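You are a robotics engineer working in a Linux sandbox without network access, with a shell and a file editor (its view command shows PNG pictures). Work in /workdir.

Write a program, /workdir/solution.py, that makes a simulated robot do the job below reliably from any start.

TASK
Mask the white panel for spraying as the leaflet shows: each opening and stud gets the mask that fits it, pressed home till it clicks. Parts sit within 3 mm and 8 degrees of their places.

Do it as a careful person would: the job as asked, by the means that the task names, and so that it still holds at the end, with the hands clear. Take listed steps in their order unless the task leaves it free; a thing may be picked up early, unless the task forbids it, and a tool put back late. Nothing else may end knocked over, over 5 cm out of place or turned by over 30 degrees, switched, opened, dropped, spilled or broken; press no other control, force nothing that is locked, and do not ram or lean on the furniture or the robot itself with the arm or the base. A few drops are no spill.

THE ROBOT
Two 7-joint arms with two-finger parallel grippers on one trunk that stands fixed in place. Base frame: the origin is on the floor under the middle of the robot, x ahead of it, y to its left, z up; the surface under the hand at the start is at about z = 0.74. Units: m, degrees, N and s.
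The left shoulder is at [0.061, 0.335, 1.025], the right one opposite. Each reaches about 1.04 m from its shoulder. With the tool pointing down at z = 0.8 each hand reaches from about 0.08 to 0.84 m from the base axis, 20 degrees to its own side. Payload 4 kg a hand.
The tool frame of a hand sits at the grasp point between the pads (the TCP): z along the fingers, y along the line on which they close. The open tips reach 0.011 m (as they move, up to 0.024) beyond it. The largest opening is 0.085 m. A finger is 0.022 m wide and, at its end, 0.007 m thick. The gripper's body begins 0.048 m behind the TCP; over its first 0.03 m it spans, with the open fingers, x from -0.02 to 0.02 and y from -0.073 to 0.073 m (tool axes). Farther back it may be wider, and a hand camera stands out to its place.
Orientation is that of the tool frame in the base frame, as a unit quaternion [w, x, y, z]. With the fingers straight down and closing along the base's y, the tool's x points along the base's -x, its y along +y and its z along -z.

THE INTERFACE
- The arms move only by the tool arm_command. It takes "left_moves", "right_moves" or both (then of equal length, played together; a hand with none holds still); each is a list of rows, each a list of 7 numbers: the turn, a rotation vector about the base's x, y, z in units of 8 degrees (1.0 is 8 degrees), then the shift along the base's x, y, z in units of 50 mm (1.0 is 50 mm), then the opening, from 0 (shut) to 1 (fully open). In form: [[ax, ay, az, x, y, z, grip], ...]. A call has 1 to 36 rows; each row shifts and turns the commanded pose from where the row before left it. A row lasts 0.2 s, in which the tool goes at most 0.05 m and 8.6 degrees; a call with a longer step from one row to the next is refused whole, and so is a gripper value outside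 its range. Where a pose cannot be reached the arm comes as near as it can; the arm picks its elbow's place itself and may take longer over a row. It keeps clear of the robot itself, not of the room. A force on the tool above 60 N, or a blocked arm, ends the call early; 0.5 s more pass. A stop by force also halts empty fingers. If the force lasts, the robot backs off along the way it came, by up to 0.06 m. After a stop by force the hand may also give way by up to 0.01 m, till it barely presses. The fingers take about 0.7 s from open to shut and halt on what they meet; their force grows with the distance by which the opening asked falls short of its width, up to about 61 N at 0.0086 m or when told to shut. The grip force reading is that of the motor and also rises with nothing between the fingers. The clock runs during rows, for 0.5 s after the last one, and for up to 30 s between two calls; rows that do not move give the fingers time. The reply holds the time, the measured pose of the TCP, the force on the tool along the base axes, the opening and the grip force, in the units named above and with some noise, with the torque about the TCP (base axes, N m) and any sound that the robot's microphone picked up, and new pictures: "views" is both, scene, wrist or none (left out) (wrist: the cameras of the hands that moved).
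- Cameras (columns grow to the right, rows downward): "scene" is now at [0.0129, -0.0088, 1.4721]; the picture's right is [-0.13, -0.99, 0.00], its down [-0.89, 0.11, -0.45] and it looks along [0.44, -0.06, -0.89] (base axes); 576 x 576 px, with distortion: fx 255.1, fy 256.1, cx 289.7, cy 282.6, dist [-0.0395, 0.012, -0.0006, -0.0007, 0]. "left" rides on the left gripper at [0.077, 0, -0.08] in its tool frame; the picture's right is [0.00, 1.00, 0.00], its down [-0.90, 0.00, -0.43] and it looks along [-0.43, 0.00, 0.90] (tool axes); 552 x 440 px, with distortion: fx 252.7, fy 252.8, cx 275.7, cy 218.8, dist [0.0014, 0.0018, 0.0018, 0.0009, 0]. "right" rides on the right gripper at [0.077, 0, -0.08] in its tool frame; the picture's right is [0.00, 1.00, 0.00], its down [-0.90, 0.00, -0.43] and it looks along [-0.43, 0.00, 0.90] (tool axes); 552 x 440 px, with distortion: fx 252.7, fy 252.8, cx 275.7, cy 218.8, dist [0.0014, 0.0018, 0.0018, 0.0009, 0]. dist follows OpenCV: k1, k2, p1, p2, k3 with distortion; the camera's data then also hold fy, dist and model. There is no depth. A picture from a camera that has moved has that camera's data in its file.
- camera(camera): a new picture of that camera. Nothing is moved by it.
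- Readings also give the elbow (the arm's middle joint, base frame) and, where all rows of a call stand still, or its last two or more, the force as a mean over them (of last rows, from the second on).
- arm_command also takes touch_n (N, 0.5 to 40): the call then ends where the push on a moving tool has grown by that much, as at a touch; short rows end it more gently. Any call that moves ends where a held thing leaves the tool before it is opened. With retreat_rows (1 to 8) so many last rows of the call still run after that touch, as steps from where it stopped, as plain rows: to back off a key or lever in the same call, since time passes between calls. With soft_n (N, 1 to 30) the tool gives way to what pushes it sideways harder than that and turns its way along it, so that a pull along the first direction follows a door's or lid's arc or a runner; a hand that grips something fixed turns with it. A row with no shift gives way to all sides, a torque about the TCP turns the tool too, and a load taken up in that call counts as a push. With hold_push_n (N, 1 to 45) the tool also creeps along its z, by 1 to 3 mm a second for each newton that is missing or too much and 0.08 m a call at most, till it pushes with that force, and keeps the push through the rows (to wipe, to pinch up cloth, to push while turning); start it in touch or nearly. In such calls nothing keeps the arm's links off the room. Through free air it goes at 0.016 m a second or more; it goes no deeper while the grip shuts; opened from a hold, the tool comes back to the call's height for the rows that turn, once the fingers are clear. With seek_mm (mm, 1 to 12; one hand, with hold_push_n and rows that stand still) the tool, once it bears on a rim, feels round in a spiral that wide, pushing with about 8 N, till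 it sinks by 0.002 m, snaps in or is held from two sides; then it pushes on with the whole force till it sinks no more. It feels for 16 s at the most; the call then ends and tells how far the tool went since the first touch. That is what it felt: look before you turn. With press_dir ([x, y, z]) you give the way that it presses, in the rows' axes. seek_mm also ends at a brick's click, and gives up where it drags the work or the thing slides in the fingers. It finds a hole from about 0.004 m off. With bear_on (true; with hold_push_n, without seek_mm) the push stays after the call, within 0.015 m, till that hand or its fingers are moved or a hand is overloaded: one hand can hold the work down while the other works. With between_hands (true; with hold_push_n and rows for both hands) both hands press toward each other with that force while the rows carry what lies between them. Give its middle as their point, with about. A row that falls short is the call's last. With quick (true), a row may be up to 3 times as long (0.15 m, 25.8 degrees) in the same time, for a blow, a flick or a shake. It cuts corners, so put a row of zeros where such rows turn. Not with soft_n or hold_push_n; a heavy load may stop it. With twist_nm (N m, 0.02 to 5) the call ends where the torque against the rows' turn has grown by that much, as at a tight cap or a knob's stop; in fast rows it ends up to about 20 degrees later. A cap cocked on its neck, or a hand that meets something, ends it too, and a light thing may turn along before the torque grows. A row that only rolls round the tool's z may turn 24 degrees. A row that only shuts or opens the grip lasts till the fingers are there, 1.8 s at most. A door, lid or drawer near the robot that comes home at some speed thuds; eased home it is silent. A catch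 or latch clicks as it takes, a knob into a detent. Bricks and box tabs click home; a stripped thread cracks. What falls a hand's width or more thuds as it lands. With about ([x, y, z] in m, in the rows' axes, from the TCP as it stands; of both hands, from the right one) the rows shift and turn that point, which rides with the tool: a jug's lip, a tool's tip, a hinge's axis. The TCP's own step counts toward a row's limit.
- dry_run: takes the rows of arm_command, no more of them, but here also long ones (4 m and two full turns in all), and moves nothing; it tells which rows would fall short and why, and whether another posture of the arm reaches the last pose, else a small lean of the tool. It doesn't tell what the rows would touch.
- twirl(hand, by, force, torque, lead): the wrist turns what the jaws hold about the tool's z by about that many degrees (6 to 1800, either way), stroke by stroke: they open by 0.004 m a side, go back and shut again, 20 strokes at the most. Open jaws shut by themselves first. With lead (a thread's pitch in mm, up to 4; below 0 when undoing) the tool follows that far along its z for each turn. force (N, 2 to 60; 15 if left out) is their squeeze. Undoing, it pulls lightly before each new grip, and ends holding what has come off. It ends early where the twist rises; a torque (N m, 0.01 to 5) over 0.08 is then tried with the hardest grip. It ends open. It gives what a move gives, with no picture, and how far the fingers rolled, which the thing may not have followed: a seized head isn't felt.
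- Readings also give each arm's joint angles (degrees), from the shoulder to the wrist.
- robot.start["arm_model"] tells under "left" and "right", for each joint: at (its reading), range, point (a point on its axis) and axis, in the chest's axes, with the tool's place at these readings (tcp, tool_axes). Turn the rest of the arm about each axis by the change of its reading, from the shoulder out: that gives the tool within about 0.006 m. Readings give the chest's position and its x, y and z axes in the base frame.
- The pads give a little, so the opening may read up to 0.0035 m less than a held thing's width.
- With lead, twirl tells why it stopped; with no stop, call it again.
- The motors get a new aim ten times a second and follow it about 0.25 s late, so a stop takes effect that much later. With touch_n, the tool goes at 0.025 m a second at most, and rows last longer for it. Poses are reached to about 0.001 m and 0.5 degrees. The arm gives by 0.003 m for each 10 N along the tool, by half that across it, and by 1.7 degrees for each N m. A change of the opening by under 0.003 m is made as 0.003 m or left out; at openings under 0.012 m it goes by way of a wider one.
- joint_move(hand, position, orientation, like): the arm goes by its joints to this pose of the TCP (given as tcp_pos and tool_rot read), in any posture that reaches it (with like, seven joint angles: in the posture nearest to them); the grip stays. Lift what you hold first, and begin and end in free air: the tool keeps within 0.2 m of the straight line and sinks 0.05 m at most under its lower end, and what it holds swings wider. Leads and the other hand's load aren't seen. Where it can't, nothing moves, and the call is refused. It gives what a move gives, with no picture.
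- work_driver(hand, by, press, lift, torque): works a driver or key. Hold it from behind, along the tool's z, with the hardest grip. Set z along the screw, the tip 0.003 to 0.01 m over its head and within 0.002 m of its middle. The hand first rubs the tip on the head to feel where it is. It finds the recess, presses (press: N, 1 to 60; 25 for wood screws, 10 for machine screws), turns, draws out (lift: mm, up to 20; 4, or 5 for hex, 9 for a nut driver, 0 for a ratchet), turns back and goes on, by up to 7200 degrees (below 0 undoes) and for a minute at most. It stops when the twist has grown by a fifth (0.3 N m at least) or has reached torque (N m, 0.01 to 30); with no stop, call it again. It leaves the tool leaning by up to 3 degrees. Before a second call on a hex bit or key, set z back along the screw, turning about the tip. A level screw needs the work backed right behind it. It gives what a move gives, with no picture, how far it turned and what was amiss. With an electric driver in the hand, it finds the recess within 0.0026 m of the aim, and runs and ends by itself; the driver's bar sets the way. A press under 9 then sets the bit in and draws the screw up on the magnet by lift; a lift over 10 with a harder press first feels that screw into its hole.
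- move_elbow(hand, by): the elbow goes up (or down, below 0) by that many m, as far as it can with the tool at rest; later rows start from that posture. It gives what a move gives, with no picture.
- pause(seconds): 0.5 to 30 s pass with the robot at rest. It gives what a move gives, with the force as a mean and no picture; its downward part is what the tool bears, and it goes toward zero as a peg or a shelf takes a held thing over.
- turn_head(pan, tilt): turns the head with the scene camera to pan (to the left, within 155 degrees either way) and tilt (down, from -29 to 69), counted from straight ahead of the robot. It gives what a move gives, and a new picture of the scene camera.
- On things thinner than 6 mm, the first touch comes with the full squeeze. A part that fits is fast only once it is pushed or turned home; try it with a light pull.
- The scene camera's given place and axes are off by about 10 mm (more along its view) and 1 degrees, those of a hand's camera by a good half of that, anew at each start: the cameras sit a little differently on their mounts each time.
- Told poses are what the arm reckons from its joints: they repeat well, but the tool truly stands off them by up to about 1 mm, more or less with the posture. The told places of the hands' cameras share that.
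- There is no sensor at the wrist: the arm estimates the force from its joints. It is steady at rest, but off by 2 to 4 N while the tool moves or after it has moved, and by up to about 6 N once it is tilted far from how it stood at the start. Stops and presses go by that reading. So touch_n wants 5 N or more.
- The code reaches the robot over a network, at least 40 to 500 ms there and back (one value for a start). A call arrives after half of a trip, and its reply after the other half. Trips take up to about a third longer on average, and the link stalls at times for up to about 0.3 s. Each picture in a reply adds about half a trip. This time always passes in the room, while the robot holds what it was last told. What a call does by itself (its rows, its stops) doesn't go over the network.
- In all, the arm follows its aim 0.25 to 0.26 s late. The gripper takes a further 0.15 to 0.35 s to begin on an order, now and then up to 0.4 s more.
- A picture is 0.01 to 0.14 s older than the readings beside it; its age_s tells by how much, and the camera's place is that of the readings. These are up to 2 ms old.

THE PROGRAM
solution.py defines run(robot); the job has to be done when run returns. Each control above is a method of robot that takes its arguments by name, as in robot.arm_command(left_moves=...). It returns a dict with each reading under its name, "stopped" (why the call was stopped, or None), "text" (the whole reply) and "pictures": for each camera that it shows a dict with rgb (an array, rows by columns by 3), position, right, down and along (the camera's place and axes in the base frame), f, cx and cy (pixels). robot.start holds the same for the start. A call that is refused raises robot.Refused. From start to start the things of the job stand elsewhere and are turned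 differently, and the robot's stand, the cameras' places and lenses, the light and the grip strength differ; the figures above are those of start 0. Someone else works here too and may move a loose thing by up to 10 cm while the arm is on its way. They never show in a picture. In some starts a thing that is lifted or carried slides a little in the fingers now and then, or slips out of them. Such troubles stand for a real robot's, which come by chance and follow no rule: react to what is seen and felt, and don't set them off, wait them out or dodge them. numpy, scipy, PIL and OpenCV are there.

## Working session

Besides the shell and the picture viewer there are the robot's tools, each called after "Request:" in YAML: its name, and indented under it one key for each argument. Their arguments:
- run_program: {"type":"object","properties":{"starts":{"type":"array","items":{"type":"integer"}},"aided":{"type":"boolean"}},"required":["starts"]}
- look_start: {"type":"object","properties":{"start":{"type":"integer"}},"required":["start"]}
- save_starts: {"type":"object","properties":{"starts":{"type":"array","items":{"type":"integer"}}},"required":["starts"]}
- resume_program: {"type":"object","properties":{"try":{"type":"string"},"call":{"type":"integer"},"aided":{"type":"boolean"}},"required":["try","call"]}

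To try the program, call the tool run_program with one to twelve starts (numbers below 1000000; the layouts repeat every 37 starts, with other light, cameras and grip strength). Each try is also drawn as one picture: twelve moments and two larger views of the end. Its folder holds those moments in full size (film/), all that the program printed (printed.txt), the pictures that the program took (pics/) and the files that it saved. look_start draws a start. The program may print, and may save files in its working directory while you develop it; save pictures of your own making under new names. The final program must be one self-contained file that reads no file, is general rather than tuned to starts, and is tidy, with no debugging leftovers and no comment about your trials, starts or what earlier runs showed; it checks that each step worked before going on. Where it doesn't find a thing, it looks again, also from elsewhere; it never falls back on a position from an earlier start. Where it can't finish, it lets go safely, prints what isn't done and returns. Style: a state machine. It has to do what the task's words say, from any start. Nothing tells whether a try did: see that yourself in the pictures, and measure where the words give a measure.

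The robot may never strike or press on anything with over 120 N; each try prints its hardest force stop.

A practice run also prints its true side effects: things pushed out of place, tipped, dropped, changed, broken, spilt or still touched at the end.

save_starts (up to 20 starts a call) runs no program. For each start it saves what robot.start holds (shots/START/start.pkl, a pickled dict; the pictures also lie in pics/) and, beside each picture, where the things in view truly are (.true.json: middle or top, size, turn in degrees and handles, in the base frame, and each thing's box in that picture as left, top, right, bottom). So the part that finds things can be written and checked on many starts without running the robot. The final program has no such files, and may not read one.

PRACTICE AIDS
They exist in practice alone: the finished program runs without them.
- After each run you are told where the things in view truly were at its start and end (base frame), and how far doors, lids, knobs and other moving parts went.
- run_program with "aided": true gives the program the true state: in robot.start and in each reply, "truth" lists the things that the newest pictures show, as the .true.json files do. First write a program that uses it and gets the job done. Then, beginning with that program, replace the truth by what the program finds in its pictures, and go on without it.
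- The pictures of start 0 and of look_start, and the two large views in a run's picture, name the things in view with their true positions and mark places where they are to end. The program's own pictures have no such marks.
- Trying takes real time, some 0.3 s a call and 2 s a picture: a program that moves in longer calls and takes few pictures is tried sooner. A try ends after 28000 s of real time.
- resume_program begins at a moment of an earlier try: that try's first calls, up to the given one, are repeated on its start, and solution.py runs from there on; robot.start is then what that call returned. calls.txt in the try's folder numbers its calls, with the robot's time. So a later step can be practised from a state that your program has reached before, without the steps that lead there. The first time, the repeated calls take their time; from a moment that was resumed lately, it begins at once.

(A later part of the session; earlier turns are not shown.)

View /workdir/runs/002_start1/pics/000_scene.png

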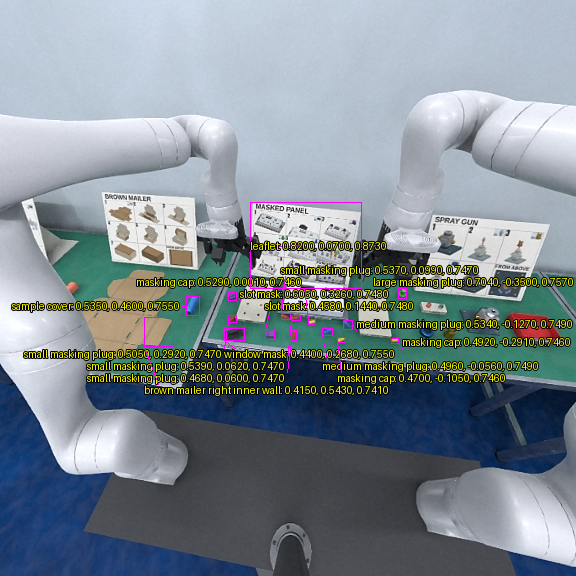

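```bash
cd /workdir; python3 -c "
import numpy,scipy,cv2,PIL; print(numpy.__version__,scipy.__version__,cv2.__version__,PIL.__version__)
import json
for s in range(20):
    seen={}
    for c in ['scene','left','right']:
        d=json.load(open(f'shots/{s}/pics/000_{c}.true.json'))
        for t in d['things']:
            seen[(t['name'],tuple(t.get('centre',t.get('top',[]))))]=t
    print('--',s)
    if s<6:
      for k,t in seen.items(): print('  ',{a:b for a,b in t.items() if a!='box'})
    else:
      print('  ', ' | '.join(f\"{t['name'].replace('masking ','')} {t['centre'][0]:.2f},{t['centre'][1]:.2f},{t['centre'][2]:.3f} t{t['tilt']}\" for t in seen.values() if 'mask' in t['name']))
"
python3 -c "
import cv2,numpy as np,pickle
ims=[]
for s in range(4):
    d=pickle.load(open(f'shots/{s}/start.pkl','rb'))
    ims.append(np.hstack([d['pictures'][c]['rgb'][::-1,::-1] for c in ['left','right']]))
cv2.imwrite('pics/m1.png',np.vstack(ims)[...,::-1])
"
```

```text
2.3.5 1.16.1 4.12.0 12.3.0
-- 0
   {'name': 'window mask', 'centre': [0.461, 0.229, 0.755], 'size': [0.063, 0.035, 0.03], 'yaw': -7.0, 'tilt': 0, 'foot_top_z': [0.74, 0.77]}
   {'name': 'slot mask', 'centre': [0.573, 0.2, 0.748], 'size': [0.031, 0.016, 0.03], 'yaw': 142.0, 'tilt': 96, 'foot_top_z': [0.738, 0.757]}
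   {'name': 'slot mask', 'centre': [0.462, -0.034, 0.748], 'size': [0.031, 0.016, 0.03], 'yaw': 155.0, 'tilt': 96, 'foot_top_z': [0.738, 0.757]}
   {'name': 'large masking plug', 'centre': [0.517, -0.2, 0.757], 'size': [0.031, 0.031, 0.033], 'yaw': -166.0, 'tilt': 0, 'foot_top_z': [0.74, 0.773]}
   {'name': 'medium masking plug', 'centre': [0.481, -0.298, 0.749], 'size': [0.021, 0.021, 0.033], 'yaw': 148.0, 'tilt': 101, 'foot_top_z': [0.736, 0.763]}
   {'name': 'medium masking plug', 'centre': [0.455, -0.448, 0.749], 'size': [0.021, 0.021, 0.033], 'yaw': -46.0, 'tilt': 101, 'foot_top_z': [0.736, 0.763]}
   {'name': 'masking cap', 'centre': [0.46, -0.358, 0.746], 'size': [0.013, 0.013, 0.024], 'yaw': 169.0, 'tilt': 90, 'foot_top_z': [0.74, 0.753]}
   {'name': 'masking cap', 'centre': [0.433, -0.228, 0.746], 'size': [0.013, 0.013, 0.024], 'yaw': -61.0, 'tilt': 90, 'foot_top_z': [0.74, 0.753]}
   {'name': 'masking cap', 'centre': [0.624, -0.272, 0.76], 'size': [0.013, 0.013, 0.024], 'yaw': 42.0, 'tilt': 90, 'foot_top_z': [0.754, 0.767]}
   {'name': 'small masking plug', 'centre': [0.461, 0.048, 0.747], 'size': [0.014, 0.014, 0.033], 'yaw': -74.0, 'tilt': 92, 'foot_top_z': [0.739, 0.755]}
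   {'name': 'small masking plug', 'centre': [0.687, 0.24, 0.747], 'size': [0.014, 0.014, 0.033], 'yaw': 166.0, 'tilt': 92, 'foot_top_z': [0.739, 0.755]}
   {'name': 'small masking plug', 'centre': [0.498, -0.08, 0.747], 'size': [0.014, 0.014, 0.033], 'yaw': 177.0, 'tilt': 92, 'foot_top_z': [0.739, 0.755]}
   {'name': 'small masking plug', 'centre': [0.441, -0.134, 0.747], 'size': [0.014, 0.014, 0.033], 'yaw': -179.0, 'tilt': 92, 'foot_top_z': [0.739, 0.755]}
   {'name': 'sample cover', 'centre': [0.535, 0.36, 0.755], 'size': [0.072, 0.025, 0.031], 'yaw': 0.0, 'tilt': 0, 'foot_top_z': [0.74, 0.771]}
   {'name': 'retaining ring', 'centre': [0.54, -0.51, 0.748], 'size': [0.045, 0.045, 0.017], 'yaw': 90.0, 'tilt': 0, 'foot_top_z': [0.74, 0.757]}
-- 1
   {'name': 'window mask', 'centre': [0.44, 0.268, 0.755], 'size': [0.063, 0.035, 0.03], 'yaw': 116.0, 'tilt': 0, 'foot_top_z': [0.74, 0.77]}
   {'name': 'slot mask', 'centre': [0.458, 0.144, 0.748], 'size': [0.031, 0.016, 0.03], 'yaw': 4.0, 'tilt': 96, 'foot_top_z': [0.738, 0.757]}
   {'name': 'slot mask', 'centre': [0.605, 0.326, 0.748], 'size': [0.031, 0.016, 0.03], 'yaw': 130.0, 'tilt': 96, 'foot_top_z': [0.738, 0.757]}
   {'name': 'large masking plug', 'centre': [0.704, -0.35, 0.757], 'size': [0.031, 0.031, 0.033], 'yaw': -23.0, 'tilt': 0, 'foot_top_z': [0.74, 0.773]}
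   {'name': 'medium masking plug', 'centre': [0.534, -0.127, 0.749], 'size': [0.021, 0.021, 0.033], 'yaw': -128.0, 'tilt': 101, 'foot_top_z': [0.736, 0.763]}
   {'name': 'medium masking plug', 'centre': [0.496, -0.056, 0.749], 'size': [0.021, 0.021, 0.033], 'yaw': -93.0, 'tilt': 101, 'foot_top_z': [0.734, 0.764]}
   {'name': 'masking cap', 'centre': [0.492, -0.291, 0.746], 'size': [0.013, 0.013, 0.024], 'yaw': -74.0, 'tilt': 90, 'foot_top_z': [0.74, 0.753]}
   {'name': 'masking cap', 'centre': [0.529, 0.001, 0.746], 'size': [0.013, 0.013, 0.024], 'yaw': -156.0, 'tilt': 90, 'foot_top_z': [0.738, 0.754]}
   {'name': 'masking cap', 'centre': [0.47, -0.105, 0.746], 'size': [0.013, 0.013, 0.024], 'yaw': -61.0, 'tilt': 90, 'foot_top_z': [0.74, 0.753]}
   {'name': 'small masking plug', 'centre': [0.537, 0.099, 0.747], 'size': [0.014, 0.014, 0.033], 'yaw': 71.0, 'tilt': 92, 'foot_top_z': [0.739, 0.755]}
   {'name': 'small masking plug', 'centre': [0.539, 0.062, 0.747], 'size': [0.014, 0.014, 0.033], 'yaw': 109.0, 'tilt': 92, 'foot_top_z': [0.739, 0.755]}
   {'name': 'small masking plug', 'centre': [0.468, 0.06, 0.747], 'size': [0.014, 0.014, 0.033], 'yaw': 179.0, 'tilt': 92, 'foot_top_z': [0.739, 0.755]}
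   {'name': 'small masking plug', 'centre': [0.505, 0.292, 0.747], 'size': [0.014, 0.014, 0.033], 'yaw': 145.0, 'tilt': 92, 'foot_top_z': [0.739, 0.755]}
   {'name': 'sample cover', 'centre': [0.535, 0.46, 0.755], 'size': [0.072, 0.025, 0.031], 'yaw': 0.0, 'tilt': 0, 'foot_top_z': [0.74, 0.771]}
   {'name': 'leaflet', 'centre': [0.82, 0.07, 0.873], 'size': [0.42, 0.193, 0.265], 'yaw': -93.0, 'tilt': 0, 'foot_top_z': [0.74, 1.005]}
   {'name': 'brown mailer right inner wall', 'centre': [0.415, 0.543, 0.741], 'handles': [[0.415, 0.523, 0.741]], 'moves': 'turns', 'axis': [-1.0, 0.0, 0.0], 'pivot': [0.415, 0.572, 0.741], 'now': 0.0, 'shut_open': [90.0, 0.0]}
-- 2
   {'name': 'window mask', 'centre': [0.397, 0.103, 0.755], 'size': [0.063, 0.035, 0.03], 'yaw': 58.0, 'tilt': 0, 'foot_top_z': [0.74, 0.77]}
   {'name': 'slot mask', 'centre': [0.611, 0.196, 0.748], 'size': [0.031, 0.016, 0.03], 'yaw': 74.0, 'tilt': 96, 'foot_top_z': [0.738, 0.757]}
   {'name': 'slot mask', 'centre': [0.743, 0.172, 0.748], 'size': [0.031, 0.016, 0.03], 'yaw': -60.0, 'tilt': 96, 'foot_top_z': [0.738, 0.757]}
   {'name': 'large masking plug', 'centre': [0.419, -0.273, 0.757], 'size': [0.031, 0.031, 0.033], 'yaw': -31.0, 'tilt': 0, 'foot_top_z': [0.74, 0.773]}
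   {'name': 'medium masking plug', 'centre': [0.479, -0.07, 0.749], 'size': [0.021, 0.021, 0.033], 'yaw': 41.0, 'tilt': 101, 'foot_top_z': [0.736, 0.763]}
   {'name': 'medium masking plug', 'centre': [0.404, -0.36, 0.749], 'size': [0.021, 0.021, 0.033], 'yaw': -127.0, 'tilt': 101, 'foot_top_z': [0.735, 0.764]}
   {'name': 'masking cap', 'centre': [0.423, -0.112, 0.746], 'size': [0.013, 0.013, 0.024], 'yaw': -151.0, 'tilt': 90, 'foot_top_z': [0.74, 0.753]}
   {'name': 'masking cap', 'centre': [0.629, -0.392, 0.746], 'size': [0.013, 0.013, 0.024], 'yaw': -93.0, 'tilt': 90, 'foot_top_z': [0.737, 0.755]}
   {'name': 'masking cap', 'centre': [0.562, -0.285, 0.76], 'size': [0.013, 0.013, 0.024], 'yaw': -21.0, 'tilt': 90, 'foot_top_z': [0.754, 0.767]}
   {'name': 'small masking plug', 'centre': [0.684, 0.214, 0.747], 'size': [0.014, 0.014, 0.033], 'yaw': 6.0, 'tilt': 92, 'foot_top_z': [0.739, 0.755]}
   {'name': 'small masking plug', 'centre': [0.45, -0.157, 0.747], 'size': [0.014, 0.014, 0.033], 'yaw': -63.0, 'tilt': 92, 'foot_top_z': [0.739, 0.755]}
   {'name': 'small masking plug', 'centre': [0.503, 0.197, 0.747], 'size': [0.014, 0.014, 0.033], 'yaw': -42.0, 'tilt': 92, 'foot_top_z': [0.739, 0.755]}
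   {'name': 'small masking plug', 'centre': [0.483, 0.025, 0.747], 'size': [0.014, 0.014, 0.033], 'yaw': 126.0, 'tilt': 93, 'foot_top_z': [0.737, 0.757]}
   {'name': 'sample cover', 'centre': [0.485, 0.36, 0.755], 'size': [0.072, 0.025, 0.031], 'yaw': 0.0, 'tilt': 0, 'foot_top_z': [0.74, 0.771]}
   {'name': 'leaflet', 'centre': [0.789, -0.145, 0.873], 'size': [0.42, 0.193, 0.265], 'yaw': -90.0, 'tilt': 0, 'foot_top_z': [0.74, 1.005]}
-- 3
   {'name': 'window mask', 'centre': [0.794, 0.329, 0.755], 'size': [0.063, 0.035, 0.03], 'yaw': 118.0, 'tilt': 0, 'foot_top_z': [0.74, 0.77]}
   {'name': 'slot mask', 'centre': [0.401, 0.363, 0.748], 'size': [0.031, 0.016, 0.03], 'yaw': -68.0, 'tilt': 96, 'foot_top_z': [0.738, 0.757]}
   {'name': 'slot mask', 'centre': [0.571, 0.389, 0.748], 'size': [0.031, 0.016, 0.03], 'yaw': 29.0, 'tilt': 96, 'foot_top_z': [0.738, 0.757]}
   {'name': 'large masking plug', 'centre': [0.621, -0.101, 0.757], 'size': [0.031, 0.031, 0.033], 'yaw': -6.0, 'tilt': 0, 'foot_top_z': [0.74, 0.773]}
   {'name': 'medium masking plug', 'centre': [0.572, -0.292, 0.749], 'size': [0.021, 0.021, 0.033], 'yaw': -17.0, 'tilt': 101, 'foot_top_z': [0.736, 0.763]}
   {'name': 'medium masking plug', 'centre': [0.394, -0.232, 0.749], 'size': [0.021, 0.021, 0.033], 'yaw': -162.0, 'tilt': 101, 'foot_top_z': [0.736, 0.763]}
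   {'name': 'masking cap', 'centre': [0.514, -0.28, 0.746], 'size': [0.013, 0.013, 0.024], 'yaw': -3.0, 'tilt': 90, 'foot_top_z': [0.74, 0.753]}
   {'name': 'masking cap', 'centre': [0.634, -0.253, 0.746], 'size': [0.013, 0.013, 0.024], 'yaw': -178.0, 'tilt': 90, 'foot_top_z': [0.74, 0.753]}
   {'name': 'masking cap', 'centre': [0.43, 0.089, 0.746], 'size': [0.013, 0.013, 0.024], 'yaw': -47.0, 'tilt': 90, 'foot_top_z': [0.74, 0.753]}
   {'name': 'small masking plug', 'centre': [0.405, 0.214, 0.747], 'size': [0.014, 0.014, 0.033], 'yaw': -39.0, 'tilt': 92, 'foot_top_z': [0.739, 0.755]}
   {'name': 'small masking plug', 'centre': [0.414, -0.07, 0.747], 'size': [0.014, 0.014, 0.033], 'yaw': -5.0, 'tilt': 92, 'foot_top_z': [0.739, 0.755]}
   {'name': 'small masking plug', 'centre': [0.474, -0.037, 0.747], 'size': [0.014, 0.014, 0.033], 'yaw': 104.0, 'tilt': 92, 'foot_top_z': [0.739, 0.755]}
   {'name': 'small masking plug', 'centre': [0.481, 0.349, 0.747], 'size': [0.014, 0.014, 0.033], 'yaw': 29.0, 'tilt': 92, 'foot_top_z': [0.739, 0.755]}
   {'name': 'sample cover', 'centre': [0.485, 0.51, 0.755], 'size': [0.072, 0.025, 0.031], 'yaw': 0.0, 'tilt': 0, 'foot_top_z': [0.74, 0.771]}
   {'name': 'leaflet', 'centre': [0.781, 0.058, 0.873], 'size': [0.42, 0.193, 0.265], 'yaw': -91.0, 'tilt': 0, 'foot_top_z': [0.74, 1.005]}
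   {'name': 'retaining ring', 'centre': [0.49, -0.36, 0.748], 'size': [0.045, 0.045, 0.017], 'yaw': 90.0, 'tilt': 0, 'foot_top_z': [0.74, 0.757]}
-- 4
   {'name': 'window mask', 'centre': [0.555, 0.178, 0.755], 'size': [0.063, 0.035, 0.03], 'yaw': -90.0, 'tilt': 0, 'foot_top_z': [0.74, 0.77]}
   {'name': 'slot mask', 'centre': [0.631, -0.026, 0.748], 'size': [0.031, 0.016, 0.03], 'yaw': -125.0, 'tilt': 96, 'foot_top_z': [0.738, 0.757]}
   {'name': 'slot mask', 'centre': [0.732, 0.264, 0.748], 'size': [0.031, 0.016, 0.03], 'yaw': -24.0, 'tilt': 96, 'foot_top_z': [0.738, 0.757]}
   {'name': 'large masking plug', 'centre': [0.735, -0.373, 0.757], 'size': [0.031, 0.031, 0.033], 'yaw': -75.0, 'tilt': 0, 'foot_top_z': [0.74, 0.773]}
   {'name': 'medium masking plug', 'centre': [0.638, -0.355, 0.749], 'size': [0.021, 0.021, 0.033], 'yaw': -117.0, 'tilt': 101, 'foot_top_z': [0.736, 0.763]}
   {'name': 'medium masking plug', 'centre': [0.615, -0.137, 0.749], 'size': [0.021, 0.021, 0.033], 'yaw': 176.0, 'tilt': 101, 'foot_top_z': [0.735, 0.764]}
   {'name': 'masking cap', 'centre': [0.546, -0.328, 0.746], 'size': [0.013, 0.013, 0.024], 'yaw': 157.0, 'tilt': 90, 'foot_top_z': [0.74, 0.753]}
   {'name': 'masking cap', 'centre': [0.82, -0.301, 0.746], 'size': [0.013, 0.013, 0.024], 'yaw': 84.0, 'tilt': 90, 'foot_top_z': [0.74, 0.753]}
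   {'name': 'masking cap', 'centre': [0.627, -0.077, 0.746], 'size': [0.013, 0.013, 0.024], 'yaw': -105.0, 'tilt': 90, 'foot_top_z': [0.74, 0.753]}
   {'name': 'small masking plug', 'centre': [0.53, 0.025, 0.747], 'size': [0.014, 0.014, 0.033], 'yaw': 82.0, 'tilt': 92, 'foot_top_z': [0.739, 0.755]}
   {'name': 'small masking plug', 'centre': [0.573, 0.095, 0.747], 'size': [0.014, 0.014, 0.033], 'yaw': -103.0, 'tilt': 92, 'foot_top_z': [0.739, 0.755]}
   {'name': 'small masking plug', 'centre': [0.573, -0.078, 0.747], 'size': [0.014, 0.014, 0.033], 'yaw': -116.0, 'tilt': 92, 'foot_top_z': [0.739, 0.755]}
   {'name': 'small masking plug', 'centre': [0.581, 0.049, 0.747], 'size': [0.014, 0.014, 0.033], 'yaw': -12.0, 'tilt': 92, 'foot_top_z': [0.739, 0.755]}
   {'name': 'retaining ring', 'centre': [0.64, -0.46, 0.748], 'size': [0.045, 0.045, 0.017], 'yaw': 90.0, 'tilt': 0, 'foot_top_z': [0.74, 0.757]}
   {'name': 'air cap', 'centre': [0.64, -0.54, 0.758], 'size': [0.034, 0.034, 0.036], 'yaw': -90.0, 'tilt': 0, 'foot_top_z': [0.74, 0.776]}
-- 5
   {'name': 'window mask', 'centre': [0.486, 0.332, 0.755], 'size': [0.063, 0.035, 0.03], 'yaw': 39.0, 'tilt': 0, 'foot_top_z': [0.74, 0.77]}
   {'name': 'slot mask', 'centre': [0.403, 0.103, 0.748], 'size': [0.031, 0.016, 0.03], 'yaw': 110.0, 'tilt': 96, 'foot_top_z': [0.738, 0.757]}
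   {'name': 'slot mask', 'centre': [0.713, 0.323, 0.748], 'size': [0.031, 0.016, 0.03], 'yaw': 171.0, 'tilt': 96, 'foot_top_z': [0.738, 0.757]}
   {'name': 'large masking plug', 'centre': [0.434, -0.267, 0.757], 'size': [0.031, 0.031, 0.033], 'yaw': -130.0, 'tilt': 0, 'foot_top_z': [0.74, 0.773]}
   {'name': 'medium masking plug', 'centre': [0.481, 0.052, 0.749], 'size': [0.021, 0.021, 0.033], 'yaw': -57.0, 'tilt': 101, 'foot_top_z': [0.736, 0.763]}
   {'name': 'medium masking plug', 'centre': [0.427, -0.102, 0.749], 'size': [0.021, 0.021, 0.033], 'yaw': 30.0, 'tilt': 101, 'foot_top_z': [0.736, 0.763]}
   {'name': 'masking cap', 'centre': [0.612, -0.148, 0.746], 'size': [0.013, 0.013, 0.024], 'yaw': -81.0, 'tilt': 90, 'foot_top_z': [0.738, 0.754]}
   {'name': 'masking cap', 'centre': [0.455, -0.021, 0.746], 'size': [0.013, 0.013, 0.024], 'yaw': 180.0, 'tilt': 90, 'foot_top_z': [0.74, 0.753]}
   {'name': 'masking cap', 'centre': [0.537, -0.158, 0.746], 'size': [0.013, 0.013, 0.024], 'yaw': 0.0, 'tilt': 90, 'foot_top_z': [0.74, 0.753]}
   {'name': 'small masking plug', 'centre': [0.479, 0.111, 0.747], 'size': [0.014, 0.014, 0.033], 'yaw': 121.0, 'tilt': 92, 'foot_top_z': [0.739, 0.755]}
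   {'name': 'small masking plug', 'centre': [0.483, -0.031, 0.747], 'size': [0.014, 0.014, 0.033], 'yaw': 137.0, 'tilt': 93, 'foot_top_z': [0.737, 0.757]}
   {'name': 'small masking plug', 'centre': [0.387, 0.197, 0.747], 'size': [0.014, 0.014, 0.033], 'yaw': -133.0, 'tilt': 92, 'foot_top_z': [0.739, 0.755]}
   {'name': 'small masking plug', 'centre': [0.666, 0.207, 0.747], 'size': [0.014, 0.014, 0.033], 'yaw': 52.0, 'tilt': 92, 'foot_top_z': [0.738, 0.756]}
   {'name': 'sample cover', 'centre': [0.485, 0.46, 0.755], 'size': [0.072, 0.025, 0.031], 'yaw': 0.0, 'tilt': 0, 'foot_top_z': [0.74, 0.771]}
   {'name': 'retaining ring', 'centre': [0.49, -0.41, 0.748], 'size': [0.045, 0.045, 0.017], 'yaw': 90.0, 'tilt': 0, 'foot_top_z': [0.74, 0.757]}
   {'name': 'leaflet', 'centre': [0.784, 0.0, 0.873], 'size': [0.42, 0.193, 0.265], 'yaw': -90.0, 'tilt': 0, 'foot_top_z': [0.74, 1.005]}
-- 6
   window mask 0.73,0.29,0.755 t0 | slot mask 0.42,0.31,0.748 t96 | slot mask 0.46,-0.07,0.748 t96 | large plug 0.65,-0.16,0.758 t13 | medium plug 0.66,-0.07,0.749 t101 | medium plug 0.53,-0.30,0.749 t101 | cap 0.41,-0.23,0.746 t90 | cap 0.66,-0.29,0.746 t90 | cap 0.45,-0.02,0.746 t90 | small plug 0.44,0.02,0.747 t92 | small plug 0.49,0.29,0.747 t92 | small plug 0.39,0.01,0.747 t92 | small plug 0.38,0.17,0.747 t92
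-- 7
   window mask 0.72,0.32,0.755 t0 | slot mask 0.66,0.30,0.748 t96 | slot mask 0.71,0.16,0.748 t96 | large plug 0.47,0.02,0.757 t0 | medium plug 0.54,-0.03,0.749 t101 | medium plug 0.47,-0.14,0.749 t101 | cap 0.61,-0.32,0.746 t90 | cap 0.72,0.04,0.746 t90 | cap 0.43,-0.23,0.746 t90 | small plug 0.53,0.03,0.747 t92 | small plug 0.48,0.24,0.747 t92 | small plug 0.59,0.33,0.747 t92 | small plug 0.43,0.24,0.747 t92
-- 8
   window mask 0.77,0.31,0.755 t0 | slot mask 0.49,0.07,0.748 t96 | slot mask 0.64,0.30,0.748 t96 | large plug 0.66,-0.29,0.758 t13 | medium plug 0.45,-0.04,0.749 t101 | medium plug 0.49,-0.30,0.749 t101 | cap 0.51,-0.09,0.746 t90 | cap 0.51,-0.02,0.746 t90 | cap 0.52,-0.20,0.760 t90 | small plug 0.44,0.17,0.747 t92 | small plug 0.67,0.20,0.753 t62 | small plug 0.66,0.14,0.747 t92 | small plug 0.60,0.16,0.747 t92
-- 9
   window mask 0.48,0.28,0.755 t0 | slot mask 0.48,0.02,0.748 t96 | slot mask 0.40,0.25,0.748 t96 | large plug 0.39,-0.20,0.757 t0 | medium plug 0.45,-0.15,0.749 t101 | medium plug 0.51,-0.39,0.749 t101 | cap 0.53,-0.25,0.760 t90 | cap 0.43,-0.27,0.746 t90 | cap 0.65,-0.36,0.746 t90 | small plug 0.43,0.14,0.747 t92 | small plug 0.70,0.21,0.747 t92 | small plug 0.42,-0.09,0.747 t92 | small plug 0.56,0.30,0.747 t92
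-- 10
   window mask 0.59,0.22,0.755 t0 | slot mask 0.42,0.11,0.748 t96 | slot mask 0.48,-0.09,0.748 t96 | large plug 0.40,-0.25,0.757 t0 | medium plug 0.42,0.01,0.749 t101 | medium plug 0.41,-0.43,0.749 t101 | cap 0.68,-0.30,0.749 t106 | cap 0.43,-0.33,0.746 t90 | cap 0.50,-0.28,0.760 t90 | small plug 0.48,-0.00,0.747 t92 | small plug 0.45,-0.20,0.747 t92 | small plug 0.42,-0.13,0.747 t92 | small plug 0.48,-0.05,0.747 t92
-- 11
   window mask 0.73,0.33,0.755 t0 | slot mask 0.53,0.01,0.748 t96 | slot mask 0.54,0.33,0.748 t96 | large plug 0.67,-0.23,0.761 t0 | medium plug 0.53,-0.11,0.749 t101 | medium plug 0.46,-0.05,0.749 t101 | cap 0.58,-0.32,0.746 t90 | cap 0.51,-0.31,0.746 t90 | cap 0.48,0.03,0.746 t90 | small plug 0.45,0.27,0.747 t92 | small plug 0.46,0.10,0.747 t92 | small plug 0.52,0.15,0.747 t92 | small plug 0.53,-0.04,0.747 t92
-- 12
   window mask 0.52,0.12,0.755 t0 | slot mask 0.48,0.44,0.748 t96 | slot mask 0.44,0.31,0.748 t96 | large plug 0.56,-0.23,0.757 t0 | medium plug 0.44,0.13,0.749 t101 | medium plug 0.77,-0.20,0.749 t101 | cap 0.54,0.02,0.746 t90 | cap 0.45,0.02,0.746 t90 | cap 0.50,-0.04,0.746 t90 | small plug 0.47,0.18,0.747 t92 | small plug 0.66,0.42,0.747 t92 | small plug 0.49,0.06,0.747 t92
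-- 13
   window mask 0.41,0.06,0.755 t0 | slot mask 0.66,0.28,0.748 t96 | slot mask 0.51,0.29,0.748 t96 | large plug 0.42,-0.15,0.757 t0 | medium plug 0.48,-0.05,0.749 t101 | medium plug 0.74,-0.24,0.749 t101 | cap 0.48,-0.13,0.746 t90 | cap 0.71,-0.32,0.746 t90 | cap 0.51,-0.36,0.746 t90 | small plug 0.48,0.03,0.747 t92 | small plug 0.40,-0.08,0.747 t92 | small plug 0.41,0.14,0.747 t92 | small plug 0.48,0.11,0.747 t92
-- 14
   window mask 0.67,0.12,0.762 t0 | slot mask 0.49,-0.00,0.748 t96 | slot mask 0.44,-0.01,0.748 t96 | large plug 0.72,-0.43,0.757 t0 | medium plug 0.71,-0.26,0.749 t101 | medium plug 0.45,-0.22,0.749 t101 | cap 0.62,-0.30,0.755 t180 | cap 0.50,-0.15,0.746 t90 | cap 0.47,-0.27,0.746 t90 | small plug 0.45,0.15,0.747 t92 | small plug 0.53,-0.13,0.747 t92 | small plug 0.46,0.23,0.747 t92 | small plug 0.51,-0.21,0.747 t92
-- 15
   window mask 0.82,0.17,0.755 t0 | slot mask 0.54,0.02,0.748 t96 | slot mask 0.62,0.20,0.751 t113 | large plug 0.72,-0.43,0.757 t0 | medium plug 0.61,-0.25,0.749 t101 | cap 0.55,-0.17,0.746 t90 | cap 0.48,-0.29,0.746 t90 | cap 0.49,-0.24,0.746 t90 | small plug 0.51,0.12,0.747 t92 | small plug 0.59,-0.10,0.747 t92 | small plug 0.48,-0.11,0.747 t92 | small plug 0.52,0.23,0.747 t92
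-- 16
   window mask 0.56,0.14,0.755 t0 | slot mask 0.56,0.05,0.748 t96 | slot mask 0.64,0.14,0.748 t96 | large plug 0.63,-0.12,0.757 t0 | medium plug 0.57,-0.33,0.749 t101 | medium plug 0.57,-0.12,0.749 t101 | cap 0.58,-0.03,0.746 t90 | cap 0.55,-0.18,0.746 t90 | cap 0.73,-0.20,0.760 t90 | small plug 0.61,0.08,0.747 t92 | small plug 0.69,0.16,0.747 t92 | small plug 0.84,0.31,0.747 t92 | small plug 0.54,-0.01,0.747 t92
-- 17
   window mask 0.50,0.42,0.755 t0 | slot mask 0.39,0.40,0.748 t96 | slot mask 0.61,0.25,0.748 t96 | large plug 0.45,-0.05,0.757 t0 | medium plug 0.44,-0.22,0.749 t101 | medium plug 0.52,-0.05,0.749 t101 | cap 0.40,-0.08,0.746 t90 | cap 0.48,0.01,0.746 t90 | cap 0.43,-0.10,0.746 t90 | small plug 0.40,0.14,0.747 t92 | small plug 0.42,0.34,0.747 t92 | small plug 0.45,0.09,0.747 t92 | small plug 0.40,0.27,0.747 t92
-- 18
   window mask 0.47,0.32,0.755 t0 | slot mask 0.45,0.18,0.748 t96 | slot mask 0.45,-0.05,0.748 t96 | large plug 0.54,-0.33,0.757 t0 | medium plug 0.49,0.12,0.749 t101 | medium plug 0.75,-0.34,0.749 t101 | cap 0.50,-0.28,0.760 t90 | cap 0.47,-0.17,0.746 t90 | cap 0.52,-0.09,0.746 t90 | small plug 0.63,0.15,0.747 t92 | small plug 0.53,-0.05,0.747 t92 | small plug 0.55,0.29,0.747 t92 | small plug 0.49,-0.00,0.747 t92
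-- 19
   window mask 0.62,0.17,0.762 t0 | slot mask 0.42,0.26,0.748 t96 | slot mask 0.66,0.23,0.748 t96 | large plug 0.71,-0.29,0.757 t0 | medium plug 0.54,-0.34,0.749 t101 | medium plug 0.40,-0.03,0.749 t101 | cap 0.42,-0.33,0.746 t90 | cap 0.68,0.04,0.746 t89 | cap 0.40,-0.12,0.746 t90 | small plug 0.52,0.25,0.747 t92 | small plug 0.40,0.20,0.747 t92 | small plug 0.46,0.11,0.747 t92 | small plug 0.40,0.08,0.747 t92
```

View /workdir/pics/m1.png

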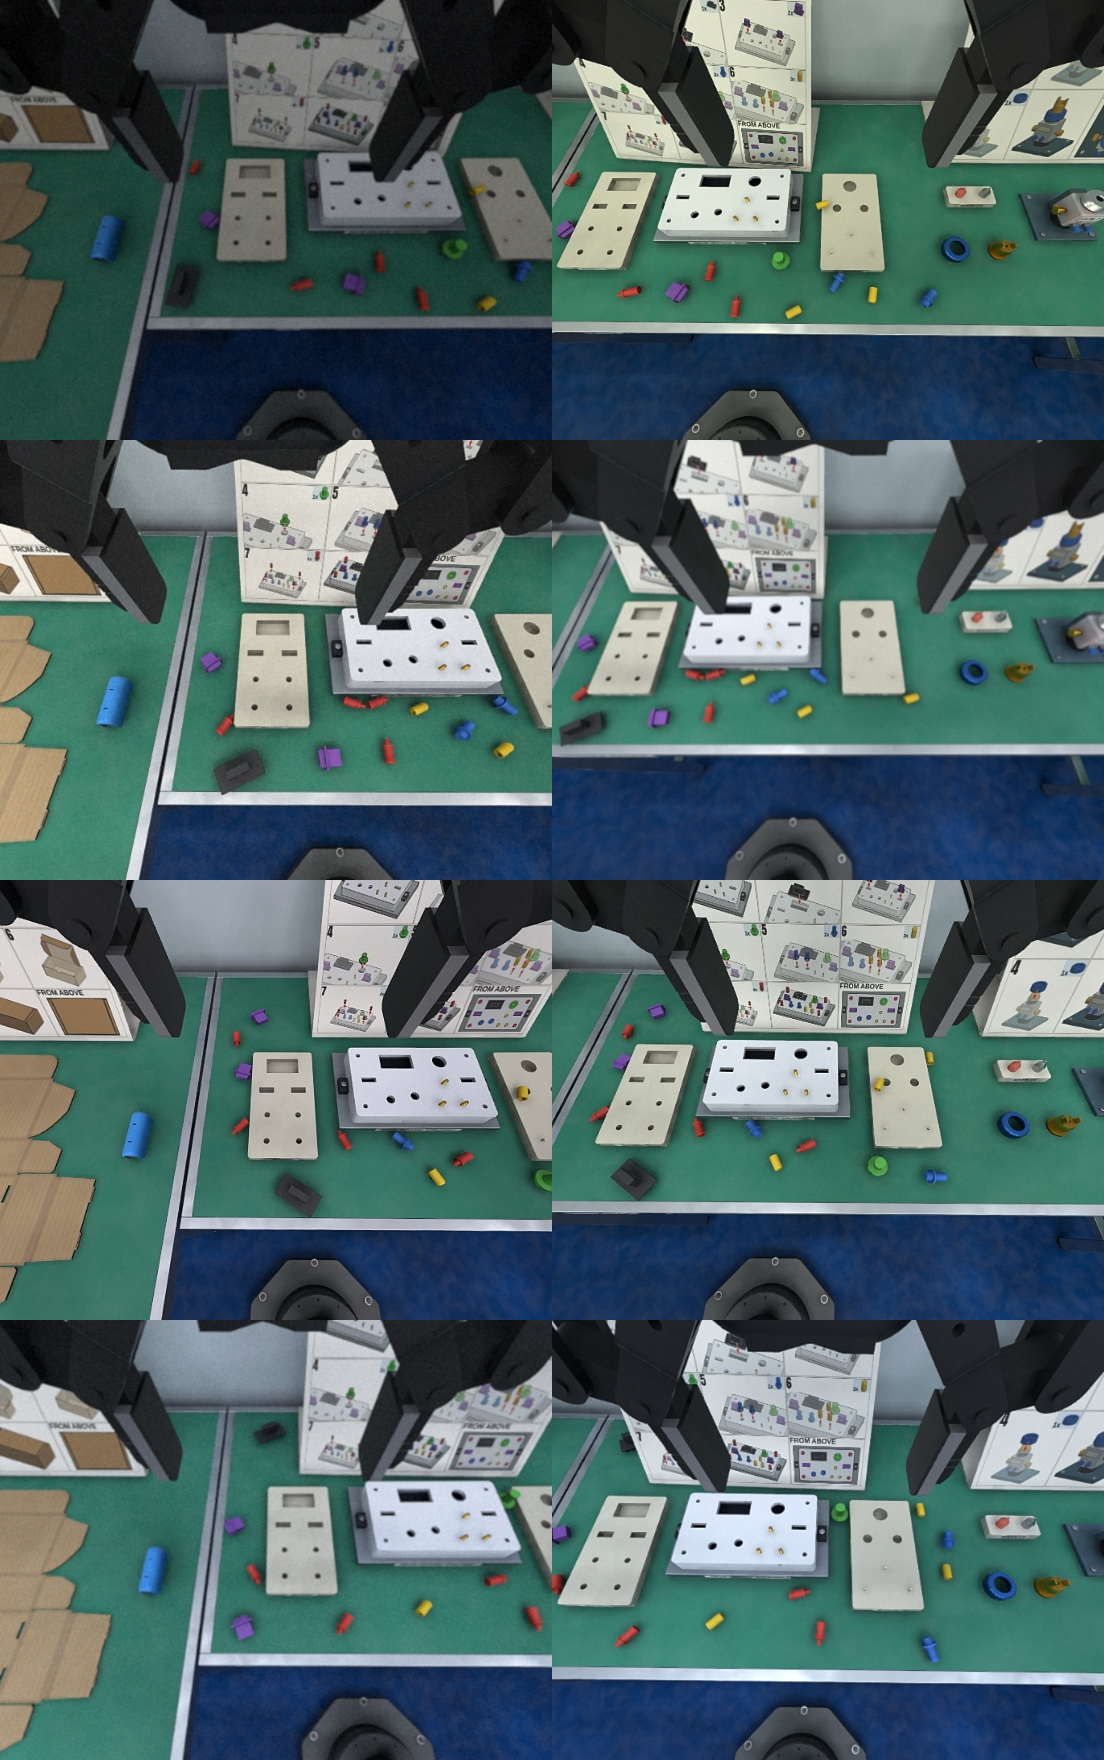

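```bash
mkdir -p /workdir/dev && cd /workdir && cat > dev/base.py <<'EOF'
import pickle, time
import numpy as np
from scipy.spatial.transform import Rotation as Rot

def quatR(q):
    return Rot.from_quat([q[1], q[2], q[3], q[0]]).as_matrix()
def Rquat(R):
    x, y, z, w = Rot.from_matrix(R).as_quat()
    return [float(w), float(x), float(y), float(z)]
def rv(axis, deg):
    a = np.asarray(axis, float)
    return Rot.from_rotvec(a / np.linalg.norm(a) * np.radians(deg)).as_matrix()
DOWN = np.diag([-1.0, 1.0, -1.0])

class Dev:
    def __init__(self, robot):
        self.robot = robot
        self.r = robot.start
        self.grip = {h: min(1.0, self.r[h + '_opening'] / 0.085) for h in ('left', 'right')}
        self.log = []
    def pose(self, h):
        return np.array(self.r[h + '_tcp_pos']), quatR(self.r[h + '_tool_rot'])
    def rows(self, h, p, R, g=None, step=0.045, astep=8.0, p0=None, R0=None):
        if p0 is None: p0, R0 = self.pose(h)
        w = Rot.from_matrix(R @ R0.T).as_rotvec(degrees=True)
        d = np.asarray(p) - p0
        n = max(1, int(np.ceil(max(np.linalg.norm(d) / step, np.linalg.norm(w) / astep))))
        if g is not None: self.grip[h] = g
        return [[*map(float, w / n / 8), *map(float, d / n / 0.05), float(self.grip[h])]] * n
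    def go(self, h, p, R, g=None, step=0.045, still=0, **kw):
        rows = self.rows(h, p, R, g, step)
        rows = rows + [[0, 0, 0, 0, 0, 0, float(self.grip[h])]] * still
        while rows:
            self.r = self.robot.arm_command(**{h + '_moves': rows[:36]}, **kw)
            rows = rows[36:]
            if self.r['stopped']:
                print('stopped', self.r['stopped']); break
        q, S = self.pose(h)
        print(h, 'at', q, 'err mm', np.round((q - p) * 1000, 1), 'deg', round(Rot.from_matrix(S @ R.T).magnitude() * 57.3, 2), self.r[h + '_joint angles'], 't', self.r['time'])
        return self.r
    def snap(self, c, tag=''):
        r = self.robot.camera(camera=c)
        self.log.append((tag, r))
        return r
    def save(self, name='log.pkl'):
        pickle.dump(self.log, open(name, 'wb'))
EOF
cat dev/base.py > solution.py; cat >> solution.py <<'EOF'

def run(robot):
    d = Dev(robot)
    print(robot.start.get('truth'))
    print([m for m in dir(robot) if not m.startswith('_')])
    d.go('left', [0.45, 0.35, 1.1], DOWN)
    print(d.r['text']); print({k: v for k, v in d.r.items() if k not in ('text', 'truth')})
    R = rv([0, 1, 0], -55) @ DOWN
    def cam_at(c, R):
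        return np.array(c) - R @ np.array([0.077, 0, -0.08])
    d.go('right', cam_at([0.52, -0.12, 1.0], R), R); r = d.snap('right')
    print(r['text']); print({k: v for k, v in r.items() if k not in ('text', 'pictures')})
    for z, x in ((1.02, 0.66), (0.94, 0.62), (0.86, 0.58)):
        for y in (-0.04, -0.2):
            d.go('right', cam_at([x, y, z], R), R); d.snap('right')
    R = DOWN
    d.go('right', cam_at([0.55, -0.1, 1.0], R), R); d.snap('right')
    d.go('right', cam_at([0.56, -0.1, 0.92], R), R); d.snap('right')
    d.go('right', cam_at([0.44, -0.1, 0.88], R), R); d.snap('right')
    d.go('right', cam_at([0.41, -0.3, 0.88], R), R); d.snap('right')
    d.go('right', cam_at([0.41, -0.3, 0.95], R), R)
    d.go('right', cam_at([0.54, -0.3, 0.92], R), R); d.snap('right')
    d.go('right', cam_at([0.45, -0.3, 1.1], R), R)
    d.go('left', cam_at([0.40, 0.1, 0.88], R), R); d.snap('left')
    d.go('left', cam_at([0.40, 0.1, 0.92], R), R)
    d.go('left', cam_at([0.58, 0.18, 0.88], R), R); d.snap('left')
    d.save()
EOF
```

```text
(no output)
```

Request:
run_program:
  starts: [2]
  aided: true

```text
start 2: the program ran to its end; ended at 36 s after 32 calls; force stops 0; side effects: none; picture: runs/003_start2/film.png
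truly, at the start (base frame, m): window mask middle [0.397, 0.103, 0.755], turned 58.0 degrees; slot mask middle [0.611, 0.196, 0.748], turned 74.0 degrees; slot mask middle [0.743, 0.172, 0.748], turned -60.0 degrees; large masking plug middle [0.419, -0.273, 0.757], turned -31.0 degrees; medium masking plug middle [0.479, -0.07, 0.749], turned 41.0 degrees; medium masking plug middle [0.404, -0.36, 0.749], turned -127.0 degrees; masking cap middle [0.423, -0.112, 0.746], turned -151.0 degrees; masking cap middle [0.629, -0.392, 0.746], turned -93.0 degrees; masking cap middle [0.562, -0.285, 0.76], turned -21.0 degrees; small masking plug middle [0.684, 0.214, 0.747], turned 6.0 degrees; small masking plug middle [0.45, -0.157, 0.747], turned -63.0 degrees; small masking plug middle [0.503, 0.197, 0.747], turned -42.0 degrees; small masking plug middle [0.483, 0.025, 0.747], turned 126.0 degrees; sample cover middle [0.485, 0.36, 0.755], turned 0.0 degrees; leaflet middle [0.789, -0.145, 0.873], turned -90.0 degrees
truly, at the end (base frame, m): window mask middle [0.397, 0.103, 0.755], turned 58.0 degrees; slot mask middle [0.611, 0.196, 0.748], turned 74.0 degrees; slot mask middle [0.743, 0.172, 0.748], turned -60.0 degrees; large masking plug middle [0.419, -0.273, 0.757], turned -31.0 degrees; medium masking plug middle [0.479, -0.07, 0.749], turned 41.0 degrees; medium masking plug middle [0.404, -0.36, 0.749], turned -127.0 degrees; masking cap middle [0.423, -0.112, 0.746], turned -151.0 degrees; masking cap middle [0.629, -0.392, 0.746], turned -93.0 degrees; masking cap middle [0.562, -0.285, 0.76], turned -21.0 degrees; small masking plug middle [0.684, 0.214, 0.747], turned 6.0 degrees; small masking plug middle [0.45, -0.157, 0.747], turned -63.0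 degrees; small masking plug middle [0.503, 0.197, 0.747], turned -42.0 degrees; small masking plug middle [0.483, 0.025, 0.747], turned 126.0 degrees; sample cover middle [0.485, 0.36, 0.755], turned 0.0 degrees; retaining ring middle [0.49, -0.51, 0.748], turned 90.0 degrees; leaflet middle [0.789, -0.145, 0.873], turned -90.0 degrees
truly, parts that move: brown mailer right inner wall turns from 90 (shut) to 0 (open) degrees: 0 at the start, 0 to 0 on the way, 0 at the end; brown mailer right wall top turns from 90 (shut) to 0 (open) degrees: 0 at the start, 0 to 0 on the way, 0 at the end
 0.747], 'size': [0.014, 0.014, 0.033], 'yaw': 126.0, 'tilt': 93, 'foot_top_z': [0.737, 0.757]}, {'name': 'leaflet', 'centre': [0.789, -0.145, 0.873], 'size': [0.42, 0.193, 0.265], 'yaw': -90.0, 'tilt': 0, 'foot_top_z': [0.74, 1.005]}, {'name': 'sample cover', 'centre': [0.485, 0.36, 0.755], 'size': [0.072, 0.025, 0.031], 'yaw': 0.0, 'tilt': 0, 'foot_top_z': [0.74, 0.771]}, {'name': 'brown mailer right inner wall', 'centre': [0.365, 0.443, 0.741], 'handles': [[0.365, 0.423, 0.741]], 'moves': 'turns', 'axis': [-1.0, 0.0, 0.0], 'pivot': [0.365, 0.472, 0.741], 'now': 0.0, 'shut_open': [90.0, 0.0]}]}
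right at [ 0.7701 -0.0407  1.0373] err mm [ 0.4 -0.7  0.1] deg 0.26 [19.0, 40.5, -23.8, 77.8, 81.0, 39.7, 92.6] t 6.2
right at [ 0.769  -0.1998  1.037 ] err mm [-0.7  0.2 -0.2] deg 0.36 [2.2, 32.1, -20.8, 93.1, 90.7, 22.4, 87.1] t 8.1
right at [ 0.7296 -0.0409  0.9564] err mm [-0.1 -0.9 -0.8] deg 0.3 [22.4, 42.7, -20.3, 91.1, 100.2, 39.3, 66.3] t 10.0
right at [ 0.7296 -0.1998  0.9577] err mm [-0.1  0.2  0.5] deg 0.37 [2.9, 35.7, -21.0, 105.3, 122.2, 27.9, 52.8] t 12.0
right at [ 0.6893 -0.0384  0.8768] err mm [-0.4  1.6 -0.4] deg 0.21 [23.3, 48.9, -22.7, 100.0, 115.6, 46.9, 47.0] t 13.9
right at [ 0.6898 -0.2005  0.8775] err mm [ 0.1 -0.5  0.3] deg 0.23 [2.0, 43.8, -24.0, 115.6, 141.2, 42.4, 33.5] t 15.5
right at [ 0.6268 -0.0997  0.9208] err mm [-0.2  0.3  0.8] deg 0.43 [8.0, 51.2, -34.5, 57.3, 26.6, 78.2, 143.3] t 19.2
right at [ 0.6379 -0.1002  0.8396] err mm [ 0.9 -0.2 -0.4] deg 0.43 [8.2, 57.2, -32.5, 60.3, 28.9, 69.9, 141.7] t 20.5
right at [ 0.5155 -0.1003  0.8003] err mm [-1.5 -0.3  0.3] deg 0.34 [7.7, 47.9, -32.1, 91.2, 31.1, 49.7, 128.6] t 22.1
right at [ 0.4873 -0.2996  0.7997] err mm [ 0.3  0.4 -0.3] deg 0.54 [-18.4, 41.3, -33.2, 107.5, 32.6, 41.3, 146.6] t 24.0
right at [ 0.4876 -0.2999  0.8707] err mm [0.6 0.1 0.7] deg 0.57 [-21.6, 34.2, -38.4, 103.9, 27.2, 51.4, 150.2] t 25.3
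right at [ 0.6168 -0.2994  0.8388] err mm [-0.2  0.6 -1.2] deg 0.11 [-15.3, 50.3, -35.2, 77.9, 30.4, 61.4, 155.3] t 26.7
right at [ 0.5266 -0.3003  1.0207] err mm [-0.4 -0.3  0.7] deg 0.16 [-23.3, 29.0, -43.6, 81.2, 20.1, 77.6, 159.0] t 28.6
left at [0.478  0.1002 0.8001] err mm [1.  0.2 0.1] deg 0.0 [11.3, 43.7, -27.4, 98.2, 26.8, 44.7, 128.4] t 31.8
left at [0.4767 0.0995 0.839 ] err mm [-0.3 -0.5 -1. ] deg 0.0 [10.0, 40.2, -29.8, 96.5, 24.7, 50.0, 129.9] t 33.7
left at [0.6569 0.1795 0.8007] err mm [-0.1 -0.5  0.7] deg 0.0 [1.8, 58.1, -27.7, 64.6, 26.2, 63.1, 150.1] t 36.1
```

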